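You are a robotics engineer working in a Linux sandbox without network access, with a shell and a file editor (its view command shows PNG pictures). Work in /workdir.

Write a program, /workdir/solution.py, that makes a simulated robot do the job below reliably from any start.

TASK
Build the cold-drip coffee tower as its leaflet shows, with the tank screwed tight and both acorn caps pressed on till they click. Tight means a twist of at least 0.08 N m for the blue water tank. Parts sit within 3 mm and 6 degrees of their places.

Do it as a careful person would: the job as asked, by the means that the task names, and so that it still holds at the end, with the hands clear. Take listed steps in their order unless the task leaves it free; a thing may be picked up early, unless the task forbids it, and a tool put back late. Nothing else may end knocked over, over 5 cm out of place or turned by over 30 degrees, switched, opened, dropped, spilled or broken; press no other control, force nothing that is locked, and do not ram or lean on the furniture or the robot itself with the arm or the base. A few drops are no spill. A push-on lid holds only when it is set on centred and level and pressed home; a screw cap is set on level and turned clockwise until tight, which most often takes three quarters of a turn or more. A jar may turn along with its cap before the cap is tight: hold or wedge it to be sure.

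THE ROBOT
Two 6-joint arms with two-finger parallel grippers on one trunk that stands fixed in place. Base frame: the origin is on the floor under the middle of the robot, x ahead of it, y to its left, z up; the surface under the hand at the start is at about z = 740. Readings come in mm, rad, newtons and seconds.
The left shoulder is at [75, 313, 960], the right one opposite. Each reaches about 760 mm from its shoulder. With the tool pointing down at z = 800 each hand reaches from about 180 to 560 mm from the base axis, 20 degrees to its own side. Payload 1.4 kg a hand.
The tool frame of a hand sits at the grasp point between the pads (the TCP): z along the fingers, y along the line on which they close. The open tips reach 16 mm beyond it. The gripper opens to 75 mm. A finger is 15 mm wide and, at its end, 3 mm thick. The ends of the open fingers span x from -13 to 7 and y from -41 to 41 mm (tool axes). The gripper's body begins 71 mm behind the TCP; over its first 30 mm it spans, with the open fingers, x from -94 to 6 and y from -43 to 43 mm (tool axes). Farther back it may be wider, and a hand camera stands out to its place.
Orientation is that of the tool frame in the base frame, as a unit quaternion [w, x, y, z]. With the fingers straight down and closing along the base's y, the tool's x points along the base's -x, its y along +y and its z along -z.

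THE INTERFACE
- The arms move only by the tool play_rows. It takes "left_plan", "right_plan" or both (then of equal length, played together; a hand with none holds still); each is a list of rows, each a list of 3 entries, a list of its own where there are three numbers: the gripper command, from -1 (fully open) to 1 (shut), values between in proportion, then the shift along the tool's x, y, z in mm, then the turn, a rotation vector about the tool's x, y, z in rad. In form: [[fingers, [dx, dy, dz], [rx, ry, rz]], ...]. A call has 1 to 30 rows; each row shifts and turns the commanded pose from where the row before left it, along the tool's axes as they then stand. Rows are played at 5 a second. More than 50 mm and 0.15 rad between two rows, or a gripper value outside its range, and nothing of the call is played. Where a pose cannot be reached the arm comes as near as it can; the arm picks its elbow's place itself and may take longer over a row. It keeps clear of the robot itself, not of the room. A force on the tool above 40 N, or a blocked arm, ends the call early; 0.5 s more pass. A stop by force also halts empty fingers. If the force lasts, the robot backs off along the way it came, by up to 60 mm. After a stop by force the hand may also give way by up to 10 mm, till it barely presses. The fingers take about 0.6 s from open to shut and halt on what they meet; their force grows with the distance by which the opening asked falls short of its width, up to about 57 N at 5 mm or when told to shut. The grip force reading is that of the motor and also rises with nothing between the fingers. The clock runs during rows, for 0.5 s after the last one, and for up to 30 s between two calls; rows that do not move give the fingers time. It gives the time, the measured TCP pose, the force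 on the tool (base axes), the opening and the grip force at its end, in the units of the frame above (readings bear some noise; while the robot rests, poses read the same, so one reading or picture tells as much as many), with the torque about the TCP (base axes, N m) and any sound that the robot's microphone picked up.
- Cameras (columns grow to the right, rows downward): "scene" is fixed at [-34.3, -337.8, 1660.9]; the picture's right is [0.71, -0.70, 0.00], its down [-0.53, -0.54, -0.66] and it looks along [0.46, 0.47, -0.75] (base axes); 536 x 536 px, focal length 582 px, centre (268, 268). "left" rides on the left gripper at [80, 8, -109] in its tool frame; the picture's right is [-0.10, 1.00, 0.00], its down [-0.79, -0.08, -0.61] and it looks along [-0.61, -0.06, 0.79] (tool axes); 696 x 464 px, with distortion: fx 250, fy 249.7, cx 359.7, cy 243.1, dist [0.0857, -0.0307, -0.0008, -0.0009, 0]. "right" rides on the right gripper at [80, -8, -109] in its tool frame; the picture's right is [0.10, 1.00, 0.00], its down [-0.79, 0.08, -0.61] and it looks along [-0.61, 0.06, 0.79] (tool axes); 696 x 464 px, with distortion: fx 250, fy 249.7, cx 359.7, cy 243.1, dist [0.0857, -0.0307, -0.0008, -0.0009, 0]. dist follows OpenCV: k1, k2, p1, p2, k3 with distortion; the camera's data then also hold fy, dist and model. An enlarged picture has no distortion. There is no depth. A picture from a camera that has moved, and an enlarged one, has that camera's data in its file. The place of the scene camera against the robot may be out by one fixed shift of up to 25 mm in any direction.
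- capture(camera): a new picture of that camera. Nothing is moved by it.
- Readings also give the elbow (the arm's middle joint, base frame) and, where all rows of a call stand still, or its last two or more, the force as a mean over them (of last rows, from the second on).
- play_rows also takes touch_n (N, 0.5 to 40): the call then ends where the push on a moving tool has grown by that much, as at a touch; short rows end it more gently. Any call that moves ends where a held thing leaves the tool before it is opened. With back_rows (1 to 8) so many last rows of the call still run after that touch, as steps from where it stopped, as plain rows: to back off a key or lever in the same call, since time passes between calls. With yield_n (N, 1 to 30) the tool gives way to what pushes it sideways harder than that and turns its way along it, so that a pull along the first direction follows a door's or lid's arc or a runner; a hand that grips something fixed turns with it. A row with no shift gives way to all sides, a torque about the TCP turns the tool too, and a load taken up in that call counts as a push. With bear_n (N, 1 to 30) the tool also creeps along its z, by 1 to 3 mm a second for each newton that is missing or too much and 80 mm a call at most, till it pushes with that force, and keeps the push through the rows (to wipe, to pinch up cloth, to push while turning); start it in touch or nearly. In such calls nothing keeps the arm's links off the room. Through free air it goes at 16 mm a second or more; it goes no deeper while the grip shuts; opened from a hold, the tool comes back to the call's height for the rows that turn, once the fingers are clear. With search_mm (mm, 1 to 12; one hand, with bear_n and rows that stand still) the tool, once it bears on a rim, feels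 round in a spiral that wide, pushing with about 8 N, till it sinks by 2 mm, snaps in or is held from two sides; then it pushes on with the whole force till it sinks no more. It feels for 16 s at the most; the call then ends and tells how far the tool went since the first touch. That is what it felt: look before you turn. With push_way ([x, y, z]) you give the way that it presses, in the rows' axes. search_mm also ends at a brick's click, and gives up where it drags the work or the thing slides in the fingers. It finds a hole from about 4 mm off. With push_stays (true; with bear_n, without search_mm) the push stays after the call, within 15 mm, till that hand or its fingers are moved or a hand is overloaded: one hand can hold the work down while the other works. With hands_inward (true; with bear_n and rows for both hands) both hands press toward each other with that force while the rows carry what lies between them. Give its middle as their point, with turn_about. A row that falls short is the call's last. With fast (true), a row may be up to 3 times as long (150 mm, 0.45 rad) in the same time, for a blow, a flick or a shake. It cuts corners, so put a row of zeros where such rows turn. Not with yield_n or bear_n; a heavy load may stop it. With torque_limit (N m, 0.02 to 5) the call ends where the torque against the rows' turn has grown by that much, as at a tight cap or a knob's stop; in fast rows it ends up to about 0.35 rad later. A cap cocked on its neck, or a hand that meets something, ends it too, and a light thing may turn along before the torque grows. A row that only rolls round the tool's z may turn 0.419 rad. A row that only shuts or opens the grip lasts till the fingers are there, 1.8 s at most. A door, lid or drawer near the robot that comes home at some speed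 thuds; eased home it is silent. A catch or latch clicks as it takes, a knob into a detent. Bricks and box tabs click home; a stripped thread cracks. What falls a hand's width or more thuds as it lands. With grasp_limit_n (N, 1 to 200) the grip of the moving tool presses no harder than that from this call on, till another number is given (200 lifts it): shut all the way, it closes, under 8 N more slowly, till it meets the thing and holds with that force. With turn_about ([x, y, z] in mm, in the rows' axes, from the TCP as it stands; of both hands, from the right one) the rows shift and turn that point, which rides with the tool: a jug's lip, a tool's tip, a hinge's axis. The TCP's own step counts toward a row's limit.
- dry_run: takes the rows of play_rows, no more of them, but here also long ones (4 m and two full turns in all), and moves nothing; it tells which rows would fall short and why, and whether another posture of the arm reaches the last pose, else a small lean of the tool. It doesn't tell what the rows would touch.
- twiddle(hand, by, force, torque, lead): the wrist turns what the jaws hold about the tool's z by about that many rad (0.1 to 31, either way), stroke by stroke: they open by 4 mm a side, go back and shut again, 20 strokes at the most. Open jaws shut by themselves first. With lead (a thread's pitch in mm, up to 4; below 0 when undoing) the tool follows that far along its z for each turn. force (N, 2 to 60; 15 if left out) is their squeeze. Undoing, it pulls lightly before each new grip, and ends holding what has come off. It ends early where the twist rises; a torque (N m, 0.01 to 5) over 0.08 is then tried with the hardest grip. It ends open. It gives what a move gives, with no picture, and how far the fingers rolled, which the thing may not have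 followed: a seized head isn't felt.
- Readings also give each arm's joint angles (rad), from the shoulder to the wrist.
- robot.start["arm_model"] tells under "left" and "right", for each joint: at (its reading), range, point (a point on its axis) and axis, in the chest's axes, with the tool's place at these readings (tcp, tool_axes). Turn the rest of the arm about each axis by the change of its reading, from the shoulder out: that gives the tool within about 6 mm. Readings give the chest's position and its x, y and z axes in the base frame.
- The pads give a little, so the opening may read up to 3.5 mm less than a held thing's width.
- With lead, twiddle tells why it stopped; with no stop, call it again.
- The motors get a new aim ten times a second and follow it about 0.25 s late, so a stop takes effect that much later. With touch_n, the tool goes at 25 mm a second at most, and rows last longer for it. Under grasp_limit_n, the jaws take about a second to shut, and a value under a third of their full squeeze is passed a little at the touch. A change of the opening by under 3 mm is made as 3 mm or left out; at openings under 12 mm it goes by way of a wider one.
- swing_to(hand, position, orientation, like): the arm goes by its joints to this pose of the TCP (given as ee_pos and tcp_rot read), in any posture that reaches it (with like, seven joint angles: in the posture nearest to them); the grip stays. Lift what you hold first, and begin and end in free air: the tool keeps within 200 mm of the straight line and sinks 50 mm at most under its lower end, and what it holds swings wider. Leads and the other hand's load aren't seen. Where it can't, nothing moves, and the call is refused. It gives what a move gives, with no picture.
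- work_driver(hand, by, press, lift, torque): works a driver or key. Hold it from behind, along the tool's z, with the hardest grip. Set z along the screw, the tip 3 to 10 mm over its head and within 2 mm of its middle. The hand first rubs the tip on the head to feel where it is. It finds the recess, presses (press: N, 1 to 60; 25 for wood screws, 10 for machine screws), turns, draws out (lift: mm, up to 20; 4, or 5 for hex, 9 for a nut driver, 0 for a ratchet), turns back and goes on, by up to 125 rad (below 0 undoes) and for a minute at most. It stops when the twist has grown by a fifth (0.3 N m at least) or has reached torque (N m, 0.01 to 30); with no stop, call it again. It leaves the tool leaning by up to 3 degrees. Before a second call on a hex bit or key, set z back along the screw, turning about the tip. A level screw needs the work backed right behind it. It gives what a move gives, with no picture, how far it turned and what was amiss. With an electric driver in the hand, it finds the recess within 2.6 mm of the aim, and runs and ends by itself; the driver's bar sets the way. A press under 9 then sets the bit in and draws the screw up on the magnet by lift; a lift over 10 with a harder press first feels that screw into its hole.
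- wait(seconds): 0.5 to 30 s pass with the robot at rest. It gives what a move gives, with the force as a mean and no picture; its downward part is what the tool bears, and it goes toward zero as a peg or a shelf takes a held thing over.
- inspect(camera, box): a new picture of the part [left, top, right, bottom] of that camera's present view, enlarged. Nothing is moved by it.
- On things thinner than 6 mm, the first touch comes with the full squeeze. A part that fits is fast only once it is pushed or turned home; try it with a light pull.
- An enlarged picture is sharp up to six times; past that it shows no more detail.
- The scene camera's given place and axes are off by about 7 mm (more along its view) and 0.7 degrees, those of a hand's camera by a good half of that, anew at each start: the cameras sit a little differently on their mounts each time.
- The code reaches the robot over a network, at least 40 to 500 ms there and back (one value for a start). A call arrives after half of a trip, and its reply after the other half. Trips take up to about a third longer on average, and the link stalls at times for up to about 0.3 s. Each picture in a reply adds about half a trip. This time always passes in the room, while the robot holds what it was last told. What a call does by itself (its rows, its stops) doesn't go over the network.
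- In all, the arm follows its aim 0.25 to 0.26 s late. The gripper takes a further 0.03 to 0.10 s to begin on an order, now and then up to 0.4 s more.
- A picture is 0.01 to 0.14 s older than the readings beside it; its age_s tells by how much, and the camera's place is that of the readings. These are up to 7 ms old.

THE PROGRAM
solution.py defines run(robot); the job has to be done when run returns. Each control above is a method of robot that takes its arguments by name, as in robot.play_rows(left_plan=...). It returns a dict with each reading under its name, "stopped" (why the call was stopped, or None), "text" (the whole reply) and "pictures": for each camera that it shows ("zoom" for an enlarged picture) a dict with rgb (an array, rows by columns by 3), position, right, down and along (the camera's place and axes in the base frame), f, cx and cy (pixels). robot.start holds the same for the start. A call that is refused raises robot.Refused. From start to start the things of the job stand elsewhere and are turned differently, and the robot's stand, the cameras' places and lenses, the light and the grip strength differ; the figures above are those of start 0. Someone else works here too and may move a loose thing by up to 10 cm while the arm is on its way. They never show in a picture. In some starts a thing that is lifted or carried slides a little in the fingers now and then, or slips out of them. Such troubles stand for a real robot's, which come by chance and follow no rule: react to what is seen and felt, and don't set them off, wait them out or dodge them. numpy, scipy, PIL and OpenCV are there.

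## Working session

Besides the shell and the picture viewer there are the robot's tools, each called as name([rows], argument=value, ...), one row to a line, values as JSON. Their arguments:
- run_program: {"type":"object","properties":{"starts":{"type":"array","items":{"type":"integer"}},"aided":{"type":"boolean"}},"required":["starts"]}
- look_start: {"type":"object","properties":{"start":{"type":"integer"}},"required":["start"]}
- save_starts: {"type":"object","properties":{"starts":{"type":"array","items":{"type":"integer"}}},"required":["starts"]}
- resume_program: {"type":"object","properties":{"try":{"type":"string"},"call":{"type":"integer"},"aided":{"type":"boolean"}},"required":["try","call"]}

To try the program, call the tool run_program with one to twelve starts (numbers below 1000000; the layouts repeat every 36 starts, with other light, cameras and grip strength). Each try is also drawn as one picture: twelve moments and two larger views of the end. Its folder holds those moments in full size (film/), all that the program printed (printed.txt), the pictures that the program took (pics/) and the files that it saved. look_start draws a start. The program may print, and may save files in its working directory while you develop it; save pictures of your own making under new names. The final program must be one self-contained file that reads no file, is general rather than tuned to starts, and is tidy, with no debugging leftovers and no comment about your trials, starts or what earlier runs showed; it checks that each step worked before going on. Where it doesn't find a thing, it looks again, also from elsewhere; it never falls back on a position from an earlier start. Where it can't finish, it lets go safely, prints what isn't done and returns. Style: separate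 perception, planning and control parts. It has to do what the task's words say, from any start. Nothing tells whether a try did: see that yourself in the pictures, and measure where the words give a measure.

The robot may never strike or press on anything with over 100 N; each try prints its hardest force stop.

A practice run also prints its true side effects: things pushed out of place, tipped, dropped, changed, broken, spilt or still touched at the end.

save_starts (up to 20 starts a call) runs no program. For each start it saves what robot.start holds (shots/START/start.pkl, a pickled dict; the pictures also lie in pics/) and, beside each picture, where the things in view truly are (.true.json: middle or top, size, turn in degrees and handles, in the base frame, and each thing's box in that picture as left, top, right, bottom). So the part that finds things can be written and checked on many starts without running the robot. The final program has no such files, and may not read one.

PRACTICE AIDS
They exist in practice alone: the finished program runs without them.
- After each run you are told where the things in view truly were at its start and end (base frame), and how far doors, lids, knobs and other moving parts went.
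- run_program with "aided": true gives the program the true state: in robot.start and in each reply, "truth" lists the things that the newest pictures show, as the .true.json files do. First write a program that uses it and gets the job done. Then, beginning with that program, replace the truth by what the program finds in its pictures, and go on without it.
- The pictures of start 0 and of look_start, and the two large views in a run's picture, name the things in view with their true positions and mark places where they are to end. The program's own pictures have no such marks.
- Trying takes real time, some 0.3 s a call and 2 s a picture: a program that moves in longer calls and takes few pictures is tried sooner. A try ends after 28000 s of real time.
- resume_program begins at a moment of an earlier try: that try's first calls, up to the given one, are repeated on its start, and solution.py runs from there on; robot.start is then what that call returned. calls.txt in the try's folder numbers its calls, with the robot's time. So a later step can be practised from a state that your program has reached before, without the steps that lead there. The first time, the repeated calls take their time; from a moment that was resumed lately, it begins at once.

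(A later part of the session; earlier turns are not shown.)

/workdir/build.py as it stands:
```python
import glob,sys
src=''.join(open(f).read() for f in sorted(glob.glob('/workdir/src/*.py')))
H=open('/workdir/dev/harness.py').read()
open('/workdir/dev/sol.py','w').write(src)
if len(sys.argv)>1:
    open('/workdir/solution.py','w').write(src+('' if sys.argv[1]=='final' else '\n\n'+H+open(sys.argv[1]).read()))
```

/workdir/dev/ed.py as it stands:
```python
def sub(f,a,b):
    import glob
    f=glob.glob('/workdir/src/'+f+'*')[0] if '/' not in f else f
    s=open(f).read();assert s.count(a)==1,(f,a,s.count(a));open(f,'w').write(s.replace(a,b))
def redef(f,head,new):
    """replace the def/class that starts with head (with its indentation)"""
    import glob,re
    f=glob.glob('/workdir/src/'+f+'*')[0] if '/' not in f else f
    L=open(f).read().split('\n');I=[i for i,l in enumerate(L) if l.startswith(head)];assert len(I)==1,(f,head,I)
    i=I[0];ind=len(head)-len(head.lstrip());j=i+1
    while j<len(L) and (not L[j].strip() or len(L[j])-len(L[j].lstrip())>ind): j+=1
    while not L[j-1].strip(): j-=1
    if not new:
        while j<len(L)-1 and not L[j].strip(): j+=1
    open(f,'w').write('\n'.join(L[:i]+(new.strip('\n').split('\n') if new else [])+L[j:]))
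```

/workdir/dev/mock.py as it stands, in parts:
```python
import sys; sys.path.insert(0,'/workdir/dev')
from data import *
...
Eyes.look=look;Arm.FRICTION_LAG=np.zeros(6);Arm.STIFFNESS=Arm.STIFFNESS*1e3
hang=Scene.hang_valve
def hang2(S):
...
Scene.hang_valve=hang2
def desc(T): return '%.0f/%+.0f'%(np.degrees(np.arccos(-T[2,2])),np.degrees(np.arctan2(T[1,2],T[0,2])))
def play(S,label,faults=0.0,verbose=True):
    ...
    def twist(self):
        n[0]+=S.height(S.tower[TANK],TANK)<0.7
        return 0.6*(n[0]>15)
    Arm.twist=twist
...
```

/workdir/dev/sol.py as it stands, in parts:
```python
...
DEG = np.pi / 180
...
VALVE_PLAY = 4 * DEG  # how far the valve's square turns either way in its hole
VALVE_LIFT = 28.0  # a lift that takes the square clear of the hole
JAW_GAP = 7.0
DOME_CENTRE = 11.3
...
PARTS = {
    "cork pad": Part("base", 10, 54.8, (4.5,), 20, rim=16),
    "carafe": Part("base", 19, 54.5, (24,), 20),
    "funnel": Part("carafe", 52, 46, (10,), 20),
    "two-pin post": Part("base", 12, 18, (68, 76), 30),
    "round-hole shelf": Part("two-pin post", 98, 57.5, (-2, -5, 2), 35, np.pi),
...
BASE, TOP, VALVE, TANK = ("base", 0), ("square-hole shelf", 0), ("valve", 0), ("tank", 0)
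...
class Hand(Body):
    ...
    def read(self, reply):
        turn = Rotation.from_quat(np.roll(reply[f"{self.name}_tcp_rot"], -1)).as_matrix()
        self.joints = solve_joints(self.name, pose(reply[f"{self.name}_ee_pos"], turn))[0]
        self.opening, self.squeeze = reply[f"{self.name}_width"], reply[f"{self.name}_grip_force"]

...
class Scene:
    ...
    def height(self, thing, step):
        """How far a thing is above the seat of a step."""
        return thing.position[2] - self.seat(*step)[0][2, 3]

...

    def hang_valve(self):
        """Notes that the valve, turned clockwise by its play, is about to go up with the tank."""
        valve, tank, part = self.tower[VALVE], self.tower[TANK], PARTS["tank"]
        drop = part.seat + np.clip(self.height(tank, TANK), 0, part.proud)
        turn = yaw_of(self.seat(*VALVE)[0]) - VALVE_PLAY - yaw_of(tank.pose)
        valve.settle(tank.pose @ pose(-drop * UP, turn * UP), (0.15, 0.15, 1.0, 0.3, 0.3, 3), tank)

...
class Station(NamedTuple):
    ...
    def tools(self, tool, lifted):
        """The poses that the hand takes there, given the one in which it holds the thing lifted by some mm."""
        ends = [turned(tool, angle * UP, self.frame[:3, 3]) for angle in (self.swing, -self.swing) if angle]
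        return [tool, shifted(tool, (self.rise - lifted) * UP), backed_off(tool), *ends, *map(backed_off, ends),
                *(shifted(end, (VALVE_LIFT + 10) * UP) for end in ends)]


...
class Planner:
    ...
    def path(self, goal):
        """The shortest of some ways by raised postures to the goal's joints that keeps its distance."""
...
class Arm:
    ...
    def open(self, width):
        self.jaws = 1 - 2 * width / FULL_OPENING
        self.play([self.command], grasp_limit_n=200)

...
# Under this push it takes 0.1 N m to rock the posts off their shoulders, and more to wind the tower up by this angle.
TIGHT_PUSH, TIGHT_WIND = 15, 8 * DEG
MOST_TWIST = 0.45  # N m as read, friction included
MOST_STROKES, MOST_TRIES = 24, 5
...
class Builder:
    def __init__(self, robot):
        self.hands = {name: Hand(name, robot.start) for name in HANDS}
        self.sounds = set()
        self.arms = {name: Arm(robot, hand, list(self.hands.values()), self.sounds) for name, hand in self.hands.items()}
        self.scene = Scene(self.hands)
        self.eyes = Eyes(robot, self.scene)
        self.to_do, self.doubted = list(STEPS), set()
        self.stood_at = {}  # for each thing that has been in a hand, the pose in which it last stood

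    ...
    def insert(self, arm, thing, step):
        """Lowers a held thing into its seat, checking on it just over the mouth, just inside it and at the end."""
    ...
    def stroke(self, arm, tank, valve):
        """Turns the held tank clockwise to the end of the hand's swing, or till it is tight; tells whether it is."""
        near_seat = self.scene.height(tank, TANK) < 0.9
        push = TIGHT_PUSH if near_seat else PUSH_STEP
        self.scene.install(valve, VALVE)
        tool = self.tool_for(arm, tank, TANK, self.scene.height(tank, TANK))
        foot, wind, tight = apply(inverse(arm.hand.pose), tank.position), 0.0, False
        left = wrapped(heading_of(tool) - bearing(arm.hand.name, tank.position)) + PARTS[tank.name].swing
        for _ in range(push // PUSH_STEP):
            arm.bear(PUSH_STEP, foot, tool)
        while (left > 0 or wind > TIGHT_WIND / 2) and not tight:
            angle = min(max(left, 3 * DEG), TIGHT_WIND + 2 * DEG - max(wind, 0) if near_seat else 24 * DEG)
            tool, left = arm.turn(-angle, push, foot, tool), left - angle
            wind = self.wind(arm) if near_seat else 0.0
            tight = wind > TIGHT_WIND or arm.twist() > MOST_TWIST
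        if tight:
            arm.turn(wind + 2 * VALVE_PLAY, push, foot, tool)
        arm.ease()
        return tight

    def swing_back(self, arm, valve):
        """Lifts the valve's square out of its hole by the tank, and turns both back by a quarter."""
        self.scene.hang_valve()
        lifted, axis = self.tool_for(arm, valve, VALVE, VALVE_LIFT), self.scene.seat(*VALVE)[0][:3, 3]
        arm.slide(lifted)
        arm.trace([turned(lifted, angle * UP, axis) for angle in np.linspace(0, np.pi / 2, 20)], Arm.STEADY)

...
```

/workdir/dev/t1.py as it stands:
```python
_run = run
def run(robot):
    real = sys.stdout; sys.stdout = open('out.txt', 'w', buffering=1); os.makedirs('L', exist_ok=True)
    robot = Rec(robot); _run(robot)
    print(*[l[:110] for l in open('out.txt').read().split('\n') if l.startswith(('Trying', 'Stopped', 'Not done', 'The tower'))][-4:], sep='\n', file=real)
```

```bash
cd /workdir && sed -E 's/tower( [0-9]+)+ off/off/; s/ cpu[0-9.]+//; s/ +/ /g' runs/097_start55/out.txt | cut -c1-260 | sed -n '130,157p'; ls -la --time-style=full-iso runs/097_start55/L/001.jpg runs/097_start55/L/030.jpg runs/097_start55/L/050.jpg runs/097_start55/out.txt | cut -c30-; uptime
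```

```text
 look 42 c310 t1957 valve sup 0.74 moved [ 0.3 -0.1 0.3 0.1 -0.1 0.3] off seat [-0.6 0.4 0.6] tilt 1.1 yaw 0.3 hand 1.3 1.1
 look 43 c318 t1971 square- sup 0.65 moved [ 0.5 0.6 0.2 0.4 -0.2 0.3] hand 1.6 1.3
 look 44 c321 t1974 square- sup 0.67 moved [-0.4 1.2 0.2 0. 0.1 0.1] hand 1.4 1.2
 look 45 c324 t1977 square- sup 0.67 moved [ 0.1 -1.8 0.1 -0.1 -0.2 -0.3] hand 1.7 1.2
 look 46 c327 t1980 square- sup 0.65 moved [ 1. -1.5 0.1 -0.1 0.2 -0.2] hand 1.7 1.6
 look 47 c330 t1983 square- sup 0.66 moved [ 1.6 1.5 -0.1 0.1 -0. 0.2] hand 1.1 1.9
 look 48 c333 t1986 square- sup 0.65 moved [-0.2 1. -0.1 -0. 0.2 0.1] hand 0.9 1.6
 look 49 c336 t1989 square- sup 0.68 moved [-1.2 -0.3 0. 0. 0. 0.1] hand 1.0 1.5
 look 50 c339 t1992 square- sup 0.76 moved [-2. 0.8 -0.6 -0.1 -0.1 0.1] hand 3.6 0.6
 look 51 c342 t1995 square- sup 0.87 moved [ 1. -0.4 -0.7 0.1 -0.2 -0. ] hand 3.7 1.0
 look 52 c345 t1998 square- sup 0.82 moved [ 0.2 0.3 -0.5 -0.2 0.4 -0. ] hand 3.1 0.8
 twists c346 height 0.66 head 47..-47 w-0.3 26/0 w-0.4 18/0 w-0.2 15/0 w0.1 17/0 w-0.1 20/0 w-0.2 15/0 w-0.3 18/0 w-0.5 27/0 w-0.4 26/0 w-0.4 27/0 False 
 off -0.2,-0.9,-0.0 0.1,-1.2,-1.7 0.1,-1.3,-2.8 0.3,-0.5,-4.3 -0.6,-0.7,-5.3 -2.6,-1.1,-6.7 -2.9,-2.7,-8.4 -2.7,-2.4,-8.4 -3.1,0.4,-8.7 -2.7,1.2,-8.6 -2.1,-1.6,-7.1 -1.3,-0.4,-7.2 -1.4,0.9,-7.7 1.8,-0.1,-2.3 1.5,-0.2,-2.0
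 trace 6 [-0.5 1.7 -2. ] rot [0.3 0.2 0.3]
 trace 20 [ 0.6 -0.1 -0.4] rot [-0.5 -0.2 -0.3]
 lower 0 True 0.8,-0.8,-1.4 rot [-0.5 -0.2 -0.3]
 look 53 c350 t2010 valve sup 0.67 moved [-1.9 2.7 0.5 0. 0.7 3.1] off seat [-0.3 3. 27. ] tilt 0.7 yaw 2.7 hand 1.3 1.0
 lower 3 True -0.3,3.0,2.0 0.1,1.3,2.4 -0.1,1.7,2.3 0.1,1.8,-2.7 rot [0.3 1. 1.3]
 look 54 c355 t2017 valve sup 0.68 moved [-0.1 0.4 -0.2 -0. 0.1 0.2] off seat [ 0.2 2.3 22.1] tilt 1.1 yaw 1.6 hand 1.5 1.1
 lower 4 True 0.2,2.3,5.1 0.4,1.7,5.1 0.5,0.9,4.2 0.2,0.2,1.1 -0.3,0.4,-3.6 rot [0.5 1.7 0.7]
 look 55 c361 t2026 valve sup 0.68 moved [-0.3 -0.2 -0.2 0. 0.2 0. ] off seat [-0.6 0.4 13.1] tilt 2.0 yaw 0.8 hand 1.4 1.0
 lower 4 True -0.6,0.4,12.4 -0.9,0.9,7.6 -0.7,0.3,4.3 -0.7,-0.0,1.8 -0.8,-0.1,-0.2 rot [0.4 1.5 0.8]
 look 56 c367 t2035 valve sup 0.72 moved [ 0. -0.4 -0.2 0.1 -0.1 -0.8] off seat [-0.7 0.3 0.3] tilt 1.5 yaw -0.2 hand 1.1 1.2
 TEXT 371 None ['heard: pop']
 TEXT 372 None ['heard: pop, thud']
 twists c374 height 4.72 head 45..-40 -2/1 19/-6 33/-19 91/-36 True pop 
 off 0.1,-0.6,-0.0 0.0,-0.3,-1.2 0.2,0.4,-1.8 0.2,-0.2,-1.0 -5.0,1.8,0.2 1.6,5.1,1.7
 shut left 55.3 tilt 51 head -46 hand moved [ 0.1 0. 0.1 0. -0.1 -0.1]
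51 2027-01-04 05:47:06.052168077 +0000 runs/097_start55/L/001.jpg
66 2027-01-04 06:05:00.704119816 +0000 runs/097_start55/L/030.jpg
57 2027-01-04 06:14:24.312094505 +0000 runs/097_start55/L/050.jpg
70 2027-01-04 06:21:03.928076559 +0000 runs/097_start55/out.txt
 06:22:29 up  9:53,  0 users,  load average: 0.08, 0.09, 0.05
```

```bash
cd /workdir && cat > tmp/e.py <<'E'
import sys; sys.path.insert(0,'/workdir/dev')
from ed import *
sub('30','VALVE_LIFT = 28.0  # a lift that takes the square clear of the hole\n','VALVE_LIFT = 32.0  # a lift that takes the square well clear of the hole\nPITCH = 1.5  # of the tank\'s thread\n')
sub('50','(VALVE_LIFT + 10)','(VALVE_LIFT + 6)')
sub('44','''    def hang_valve(self):
        """Notes that the valve, turned clockwise by its play, is about to go up with the tank."""
        valve, tank, part = self.tower[VALVE], self.tower[TANK], PARTS["tank"]
        drop = part.seat + np.clip(self.height(tank, TANK), 0, part.proud)
''','''    def hang_valve(self, thread_left):
        """Notes that the valve, turned clockwise by its play, is about to go up with the tank."""
        valve, tank, drop = self.tower[VALVE], self.tower[TANK], PARTS["tank"].seat + thread_left
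''')
sub('44','(0.15, 0.15, 1.0, 0.3, 0.3, 3)','(0.15, 0.15, 0.4, 0.3, 0.3, 3)')
sub('70','''        self.stood_at = {} ''','''        self.thread_left = PARTS["tank"].proud  # how far the tank has yet to be screwed down
        self.stood_at = {} ''')
sub('70','''        near_seat = self.scene.height(tank, TANK) < 0.9
''','''        self.thread_left += np.clip(self.scene.height(tank, TANK) - self.thread_left, -0.3, 0.05)
        near_seat = self.thread_left < 0.55 * PITCH
''')
sub('70','''            wind = self.wind(arm) if near_seat else 0.0
''','''            self.thread_left = max(self.thread_left - PITCH * angle / (2 * np.pi), 0)
            wind = self.wind(arm) if near_seat else 0.0
''')
sub('70','self.scene.hang_valve()','self.scene.hang_valve(self.thread_left)')
sub('70','TIGHT_PUSH, TIGHT_WIND = 15, 8 * DEG','TIGHT_PUSH, TIGHT_WIND = 18, 8 * DEG')
sub('70','MOST_TWIST = 0.45','MOST_TWIST = 0.6')
M='/workdir/dev/mock.py'
s=open(M).read();a=s.index('hang=Scene');b=s.index('def desc');s=s[:a]+s[b:]
s=s.replace('S.height(S.tower[TANK],TANK)<0.7','B.thread_left<0.1').replace('0.6*(n[0]>15)','0.7*(n[0]>3)');open(M,'w').write(s)
E
python3 tmp/e.py; python3 build.py; python3 dev/mock.py 0 2 | tail -3 | cut -c1-100; for d in runs/05[13]_*; do echo "== $d $(grep -c STEP $d/out.txt)"; grep -E "^(Trying|Stopped|Not done)|heard" $d/out.txt | grep -v -E "heard: (snap|click)'" | cut -c1-110 | head -4; done; head -30 dev/slides.py; head -20 dev/events.py
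```

```text
2 ok 1028s cpu 35 corL15/+36 carL15/+24 funL15/+12 twoL50/-21 twoL55/-33 rouL15/-84 colL20/+0 cupL25
== runs/051_start1 18
== runs/051_start13 19
   TEXT 863 stopped in row 4 (left hand): the held thing left the tool; the commanded pose is now the measured
Trying again: the left arm stopped: stopped in row 4 (left hand): the held thing left the tool; the commanded 
Trying again: the base isn't where it should be.
Trying again: the base isn't where it should be.
== runs/051_start14 20
Trying again: the square-hole shelf isn't where it should be.
== runs/051_start17 13
Trying again: the filter can't be put down as it is held.
Trying again: the filter can't be put down as it is held.
Trying again: the filter can't be put down as it is held.
Trying again: the filter can't be put down as it is held.
== runs/051_start2 18
== runs/051_start4 20
Trying again: the funnel isn't where it should be.
== runs/051_start5 8
Trying again: the collar isn't where it should be.
Trying again: the collar isn't where it should be.
Trying again: not found: collar.
Trying again: not found: collar.
== runs/051_start7 18
== runs/051_start8 18
== runs/051_start9 13
Trying again: the square-hole shelf isn't where it should be.
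Trying again: not found: square-hole shelf.
Trying again: not found: square-hole shelf.
Trying again: not found: square-hole shelf.
== runs/053_start36 18
== runs/053_start39 18
== runs/053_start42 18
== runs/053_start46 23
Trying again: the left arm stopped: stopped in row 6 (left hand): the held thing left the tool; the commanded 
Trying again: the left arm stopped: stopped in row 1 (left hand): the force on the tool passed its limit at 40
Trying again: the base isn't where it should be.
Trying again: the tank isn't where it should be.
== runs/053_start48 0
Trying again: not found: two-pin post, socket post.
Trying again: not found: two-pin post, socket post.
Trying again: not found: two-pin post, socket post.
Trying again: not found: two-pin post, socket post.
== runs/053_start51 18
== runs/053_start52 19
Trying again: the tank isn't where it should be.
Trying again: the base isn't where it should be.
Trying again: the base isn't where it should be.
Trying again: not found: base.
== runs/053_start54 21
Trying again: the filter isn't where it should be.
Trying again: the base isn't where it should be.
   TEXT 976 None ['heard: thud, thud']
   TEXT 977 None ['heard: thud']
== runs/053_start55 26
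Trying again: the carafe isn't where it should be.
Trying again: the left arm stopped: stopped in row 5 (left hand): the held thing left the tool; the commanded 
Trying again: the left arm stopped: stopped in row 8 (left hand): the held thing left the tool; the commanded 
   TEXT 1216 None ['heard: pop']
== runs/053_start83 0
Trying again: not found: two-pin post, socket post.
Trying again: not found: two-pin post, socket post.
Trying again: not found: two-pin post, socket post.
Trying again: not found: two-pin post, socket post.
import re,glob,sys,numpy as np
for run in sorted(g for p in sys.argv[1:] for g in glob.glob('/workdir/runs/%s*'%p)):
    out=[];first=True;n=0
    for l in open(run+'/out.txt'):
        if l.startswith('STEP'): first=True
        m=re.match(r'\s+look (\d+) c(\d+) .*?cpu\S+ (.{3,7}) sup (\S+) moved \[(.*?)\] tower',l)
        if m and first:
            first=False;n+=1
            v=np.array(m.group(5).split(),float)
            if np.linalg.norm(v[:3])>1.5 or np.linalg.norm(v[3:5])>2.5: out.append('%s(%.1f,z%.1f,r%.0f)'%(m.group(3)[:5],np.linalg.norm(v[:2]),v[2],np.linalg.norm(v[3:5])))
    print(run.split('/')[-1],n,*out)
# things that moved while no hand was shut on them
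import sys,glob; sys.path.insert(0,'/workdir/dev')
import lib0,numpy as np
for run in sorted(glob.glob('/workdir/runs/%s*'%sys.argv[1])):
    L=lib0.load(run);last={};print(run.split('/')[-1])
    for n,e in enumerate(L):
        r=e['r']
        if 'left_ee_pos' in r: S=r
        T=r.get('truth') or []
        for t in T:
            if 'post' in t['name'] or 'cap' in t['name']: continue
            c=np.array(t['centre']);d=min(np.linalg.norm(c-S[h+'_ee_pos']) for h in ('left','right'))
            if t['name'] in last:
                m,c0,d0=last[t['name']]
                if np.linalg.norm(c-c0)>8 and d>60: print('  ',t['name'],'calls',m,n,c0,c,'tilt',t['tilt'],'hand dist %.0f > %.0f'%(d0,d),'t',S['time_s'],(e['tag'] or {}).get('where',[])[-6:-2])
            last[t['name']]=(n,c,d)
```

```bash
cd /workdir && f() { sed -E 's/tower( [0-9]+)+ off/off/; s/ cpu[0-9.]+//; s/ +/ /g' | cut -c1-200; }; for d in 051_start4 051_start5 051_start14 053_start46 053_start54 053_start55; do echo "== $d"; grep -m3 -B4 -E "^Trying" runs/$d/out.txt | grep -v -E "^(Trying|CHECK|--)" | sed -E 's/FAIL Setback.*one.\)/FAIL/' | f | head -9; done; python3 dev/slides.py 051 053 023 016 2>/dev/null | cut -c1-200
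```

```text
== 051_start4
 look 14 c126 t171 funnel sup 0.84 moved [1.3 0.3 0. 0. 0. 0. ] hand 0.4
 steer 2 True [0.5 0.8 0.2] rot [ 0. -0.2 0. ]
 shut left 0.0 tilt 15 head 24 hand moved [-0.4 0.5 -0.1 -0. 0. -0.1]
FAIL Lost("the funnel isn't where it should be") [('build', 1935), ('put_in', 1907), ('fetch', 1900), ('pick', 1678), ('check_grip', 1688)]
== 051_start5
 look 53 c363 t490 collar sup 0.87 moved [-0.1 -0.3 0.1 -0. -0. -0.1] off seat [ 0.3 -0.4 1. ] tilt 0.5 hand 1.2 1.2
 shut left 55.5 tilt 19 head -5 hand moved [ 0.1 -0.1 0.1 0. 0.1 -0. ]
 look 54 c368 t496 collar sup 0.29 moved [ 0.1 -0.9 0. 0.5 0.1 -0.2] off seat [ 0.2 -1. 0.2] tilt 0.5 hand 1.5 1.2
FAIL Lost("the collar isn't where it should be") [('build', 1936), ('check_seated', 1843), ('look_at_tower', 1709)]
STEP ('collar', 0)
 look 55 c377 t515 collar sup 0.28 moved [-0.2 -1.2 0.1 0.2 0. -0.1] off seat [-0.3 -0.9 0.3] tilt 0.2 hand 1.5 1.1
FAIL Lost("the collar isn't where it should be") [('build', 1933), ('come_back', 1923), ('look_at_tower', 1709)]
== 051_start14
 steer 2 True [ 1.2 -0.6 -0.4] rot [-0. -0.2 -0.2]
 steer 5 False [3.9 1. 2.7] rot [ 0.3 -1. 0.1]
 look 95 c620 t817 square- sup 0.36 moved [15.7 -4.4 -0. 0. 0. 8.8] hand 0.7
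FAIL Lost("the square-hole shelf isn't where it should be") [('build', 1935), ('put_in', 1907), ('fetch', 1902), ('relay', 1874), ('draw', 1866), ('check_standing', 1668)]
== 053_start46
 steer 1 True [ 0.1 -0.9 -0.8] rot [0.2 0.4 0.1]
 shut left 50.8 tilt 25 head -36 hand moved [-2.1 0.1 0.7 -0.1 -0.6 -0.1]
 TEXT 445 stopped in row 6 (left hand): the held thing left the tool; the commanded pose is now the measured one ['stopped in row 6 (left hand): the held thing left the tool; the commanded pose is now
FAIL [('build', 1962), ('put_in', 1934), ('fetch', 1927), ('pick', 1700), ('slide', 1491), ('trace', 1486), ('follow', 1472), ('play', 1462)]
 lower 3 True -1.5,1.3,5.9 -1.6,0.8,3.1 -0.9,-0.1,0.6 0.1,-0.4,-4.1 rot [0. 0.5 0.2]
 look 129 c861 t1324 tank sup 0.44 moved [ 0.6 1. -0.1 0.1 -0.1 0.1] off seat [ 0.5 0.1 11.3] tilt 0.4 hand 1.3 1.2
 TEXT 864 stopped in row 1 (left hand): the force on the tool passed its limit at 40 N (the readings are from after the stop); the commanded pose is now the measured one ['stops so far: 1, the hardest
FAIL [('build', 1962), ('put_in', 1937), ('insert', 1801), ('lower', 1788), ('lower', 1548), ('nudge', 1505), ('play', 1462)]
 TEXT 904 None ['stops so far: 1, the hardest at 40 N']
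== 053_start54
STEP ('filter', 0)
 look 57 c404 t492 filter sup 0.10 moved [-1.5 0.8 -0.1 0. 0. 0. ] hand 1.0
FAIL Lost("the filter isn't where it should be") [('build', 1962), ('put_in', 1934), ('fetch', 1927), ('pick', 1692), ('check_standing', 1685)]
 shut left 55.2 tilt 41 head 40 hand moved [ 1.2 -0.3 3.1 -0.3 -0. 0.1]
 twists c970 span 100 idle 7 3/-1 2/-1 1/-1 2/-1 -3/-1 1/-1 -4/-1 False
 look 133 c973 t1258 tank sup 0.21 moved [ 1.3 -1.2 1.4 -0.6 -0.1 -0. ] off seat [ 0.2 -0.2 3.7] tilt 0.6 hand 1.0 0.6
FAIL Lost("the base isn't where it should be") [('build', 1962), ('put_in', 1941), ('fasten', 1865), ('screw_tight', 1842), ('look_at_tower', 1724)]
 TEXT 977 None ['heard: thud']
STEP ('tank', 0)
== 053_start55
STEP ('carafe', 0)
 look 7 c97 t159 carafe sup 0.16 moved [-2.6 3.5 -0.1 0. 0. 0. ] hand 1.6
FAIL Lost("the carafe isn't where it should be") [('build', 1962), ('put_in', 1934), ('fetch', 1927), ('pick', 1692), ('check_standing', 1685)]
 shut left 57.4 tilt 15 head 89 hand moved [ 0.4 1.8 -0.3 -0.4 0.1 -0.1]
 look 39 c343 t522 round-h sup 0.86 moved [ 0.2 0.9 1. 0.3 -0.2 0.2] hand 0.0
 TEXT 344 stopped in row 5 (left hand): the held thing left the tool; the commanded pose is now the measured one ['stopped in row 5 (left hand): the held thing left the tool; the commanded pose is now
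FAIL [('build', 1962), ('put_in', 1935), ('carry', 1772), ('go', 1632), ('travel', 1626), ('follow', 1472), ('play', 1462)]
 steer 1 True [-0.1 -0.3 0.5] rot [-0.2 -0.2 -0.3]
 shut left 51.0 tilt 26 head -36 hand moved [-3.6 0.5 1.2 -0.2 -0.6 -0.1]
016_start0 17 cork (1.7,z1.2,r0) caraf(2.1,z0.7,r0) funne(1.7,z0.9,r0) two-p(1.1,z1.7,r2) colla(2.2,z0.8,r0) acorn(0.9,z1.7,r2) acorn(2.0,z0.7,r0) tank(1.5,z0.3,r0)
016_start11 12 filte(1.7,z-0.3,r0) dish(1.8,z0.0,r0) socke(1.9,z-0.7,r2)
016_start13 5 two-p(1.9,z0.2,r0) two-p(1.7,z0.3,r1)
016_start14 5 two-p(2.1,z-0.1,r1)
016_start17 17 cork (2.8,z0.5,r0) caraf(2.6,z0.0,r0) funne(2.6,z0.0,r0) two-p(1.1,z1.2,r1) two-p(1.4,z0.7,r2) round(2.1,z-0.3,r0) colla(2.2,z0.6,r0) cup(1.4,z0.5,r0) socke(1.2,z1.2,r0) squar(1.8,z0.3,
016_start18 8 cork (2.9,z1.3,r0) caraf(3.5,z0.8,r0) funne(3.0,z1.2,r0) two-p(0.9,z1.6,r0) round(1.7,z-0.7,r0) colla(2.5,z0.8,r0)
016_start3 18 caraf(2.5,z0.1,r0) funne(1.9,z0.1,r1) two-p(1.8,z0.1,r3) round(1.9,z-0.0,r0) colla(1.6,z0.0,r0) socke(1.5,z0.7,r0) acorn(1.5,z1.0,r1)
016_start4 17 funne(1.6,z0.9,r0) two-p(1.7,z0.8,r1) round(2.0,z-0.3,r0) colla(1.9,z0.6,r0) cup(1.7,z0.5,r0) socke(1.7,z-0.1,r1) socke(1.8,z0.9,r0) squar(2.3,z-0.6,r1) acorn(1.8,z1.1,r1) valve(1.7,z0.2
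016_start6 5 cork (2.4,z0.8,r0) funne(2.1,z0.7,r0) two-p(1.9,z1.2,r2) two-p(2.0,z0.2,r3)
016_start7 6 two-p(1.2,z1.2,r1)
023_start0 18 cork (0.9,z1.4,r0) caraf(1.7,z0.5,r0) funne(2.2,z0.8,r0) two-p(1.1,z1.3,r2) colla(2.1,z0.3,r0) acorn(1.3,z1.6,r1) acorn(1.7,z0.4,r0)
023_start11 18 socke(2.0,z-0.6,r1) acorn(1.7,z0.6,r2) tank(1.5,z0.4,r0)
023_start13 17 two-p(2.0,z0.6,r1) two-p(1.8,z0.4,r1) squar(1.9,z-0.2,r0) tank(1.9,z0.6,r0)
023_start14 17 caraf(1.7,z0.4,r3) two-p(3.2,z-0.1,r2) two-p(1.5,z-0.0,r1) colla(1.6,z-0.1,r0) socke(2.3,z0.3,r0) socke(1.5,z0.8,r0) squar(1.6,z-0.1,r0) acorn(1.7,z1.1,r1) acorn(1.3,z1.1,r2)
023_start17 17 cork (2.5,z-0.0,r0) caraf(2.2,z0.3,r0) funne(2.7,z0.3,r0) round(1.8,z0.5,r0) colla(2.5,z0.5,r0) squar(2.1,z0.5,r0) acorn(1.3,z1.7,r2) acorn(1.8,z0.7,r1) tank(2.5,z0.5,r0)
023_start18 18 cork (2.2,z1.3,r0) caraf(3.3,z0.8,r0) funne(2.3,z0.9,r0) two-p(1.0,z1.4,r1) two-p(1.7,z0.8,r2) colla(2.2,z0.3,r0) socke(3.7,z1.7,r1) squar(1.6,z-0.4,r1) acorn(1.0,z1.4,r2)
023_start3 18 cork (1.7,z0.8,r0) caraf(3.0,z0.1,r0) two-p(1.3,z1.0,r1) two-p(1.8,z0.5,r2) acorn(1.3,z1.1,r1) lid(0.8,z-3.6,r0)
023_start4 17 cork (1.4,z1.0,r0) funne(1.9,z0.8,r0) two-p(1.7,z1.1,r1) two-p(1.4,z0.5,r1) round(2.5,z-0.3,r1) colla(2.3,z0.8,r0) cup(2.0,z0.5,r0) socke(2.5,z-0.7,r0) socke(3.2,z0.2,r0) acorn(1.7,z1.4,
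023_start6 18 cork (1.4,z0.7,r0) funne(2.0,z0.5,r0) two-p(2.0,z0.5,r2) two-p(1.7,z0.0,r2) round(1.9,z-0.0,r0) colla(2.4,z0.5,r0) filte(1.4,z0.6,r0) squar(1.7,z0.1,r0) acorn(1.2,z0.9,r1) tank(3.1,z1.0,
023_start7 17 two-p(1.8,z-0.3,r1) round(1.6,z-0.1,r0) valve(1.6,z-0.0,r0)
051_start1 18 squar(2.0,z-0.5,r0) acorn(1.1,z1.1,r2) acorn(1.8,z1.6,r2)
051_start13 19 socke(1.5,z1.0,r1) squar(1.8,z-0.3,r0) tank(1.9,z0.5,r0) tank(6.0,z0.1,r2) tank(1.1,z-2.9,r1)
051_start14 18 two-p(2.5,z-0.2,r2) socke(2.2,z0.1,r0) socke(1.6,z0.7,r0) squar(1.7,z-0.4,r0) acorn(1.3,z0.9,r1)
051_start17 8 cork (3.4,z0.7,r0) caraf(2.7,z0.3,r0) funne(2.1,z0.5,r0) two-p(2.3,z1.5,r1) two-p(1.3,z0.7,r2) round(1.8,z0.5,r0) colla(2.7,z0.6,r0) cup(1.7,z0.9,r0)
051_start2 18 cork (1.7,z1.0,r0) caraf(1.8,z0.6,r0) funne(1.4,z0.6,r0) two-p(2.0,z0.6,r2) colla(2.2,z0.6,r0) cup(2.0,z0.6,r0) dish(1.7,z0.7,r0) socke(2.3,z0.8,r1) tank(1.7,z1.0,r0)
051_start4 18 cork (2.0,z1.0,r0) caraf(2.2,z0.6,r0) funne(2.6,z0.9,r0) two-p(1.4,z1.3,r1) two-p(2.4,z0.4,r1) round(2.9,z-0.1,r1) colla(2.2,z0.7,r0) cup(3.0,z0.7,r0) dish(1.5,z0.7,r0) socke(3.4,z-0.3,r
051_start5 8 cork (2.9,z1.0,r0) caraf(1.9,z0.6,r0) funne(2.5,z0.9,r0) two-p(2.2,z1.3,r2) two-p(1.6,z0.3,r1) round(1.9,z0.1,r0) colla(2.5,z0.9,r0)
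051_start7 18 cork (1.1,z1.0,r0) two-p(1.7,z0.9,r0) two-p(1.7,z0.7,r1) socke(6.0,z-23.0,r5) valve(1.9,z0.0,r0)
051_start8 18
051_start9 12 cork (2.5,z2.3,r0) caraf(2.8,z1.7,r0) funne(1.9,z2.2,r0) two-p(1.8,z2.2,r1) two-p(1.7,z1.9,r2) round(1.6,z-5.1,r3) colla(2.2,z1.3,r0) filte(0.2,z1.9,r0) socke(0.6,z1.6,r1) socke(3.3,z-1.
053_start36 18 cork (2.3,z1.1,r0) caraf(1.5,z0.8,r0) funne(2.5,z0.9,r0) two-p(2.1,z1.5,r3) colla(1.9,z0.7,r0) acorn(1.3,z1.6,r1) acorn(1.4,z0.6,r0) valve(1.2,z1.2,r0) tank(1.6,z1.2,r0) lid(1.3,z1.4,r0
053_start39 18 caraf(1.7,z0.2,r0) two-p(1.8,z0.3,r2) socke(3.7,z-1.6,r2) acorn(1.6,z0.9,r1) tank(1.7,z0.8,r0)
053_start42 18 two-p(1.7,z-0.1,r2) colla(2.2,z0.5,r0) acorn(1.5,z1.3,r1) acorn(1.6,z1.1,r0) tank(1.6,z0.9,r0)
053_start46 21 cork (1.1,z1.2,r0) two-p(1.5,z1.0,r2) two-p(1.6,z2.0,r2) socke(1.1,z1.1,r0) socke(1.0,z1.3,r1) valve(2.4,z-1.2,r1) tank(6.4,z-1.3,r8) tank(5.4,z3.3,r6) tank(7.1,z-2.0,r7)
053_start48 0
053_start51 18 two-p(1.5,z0.5,r1) acorn(1.5,z0.6,r0) valve(2.2,z0.1,r0)
053_start52 19 cork (1.5,z-0.1,r0) funne(2.1,z0.7,r0) two-p(1.4,z-0.6,r2) colla(1.6,z0.3,r0) socke(1.5,z0.4,r1) socke(2.6,z1.1,r0) squar(1.7,z-0.2,r0) tank(1.6,z0.8,r0) tank(5.5,z-1.3,r1) tank(3.1,z1.
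053_start54 20 cork (1.4,z0.9,r0) caraf(3.1,z0.9,r0) funne(2.4,z1.1,r0) two-p(1.0,z1.5,r0) round(2.1,z1.6,r1) colla(2.5,z0.7,r0) socke(2.6,z1.4,r0) tank(5.8,z0.8,r2) tank(2.2,z-1.7,r1) tank(6.0,z1.7,r
053_start55 23 colla(2.2,z0.2,r0) tank(3.0,z-0.1,r1) acorn(18.1,z-0.5,r4) acorn(22.3,z-5.4,r4) acorn(3.6,z2.4,r1) acorn(7.2,z2.2,r1)
053_start83 0
```

```bash
cd /workdir && free -m | head -3; python3 build.py dev/t1.py
```

```text
               total        used        free      shared  buff/cache   available
Mem:            3984         383        3447          13         414        3601
Swap:              0           0           0
```

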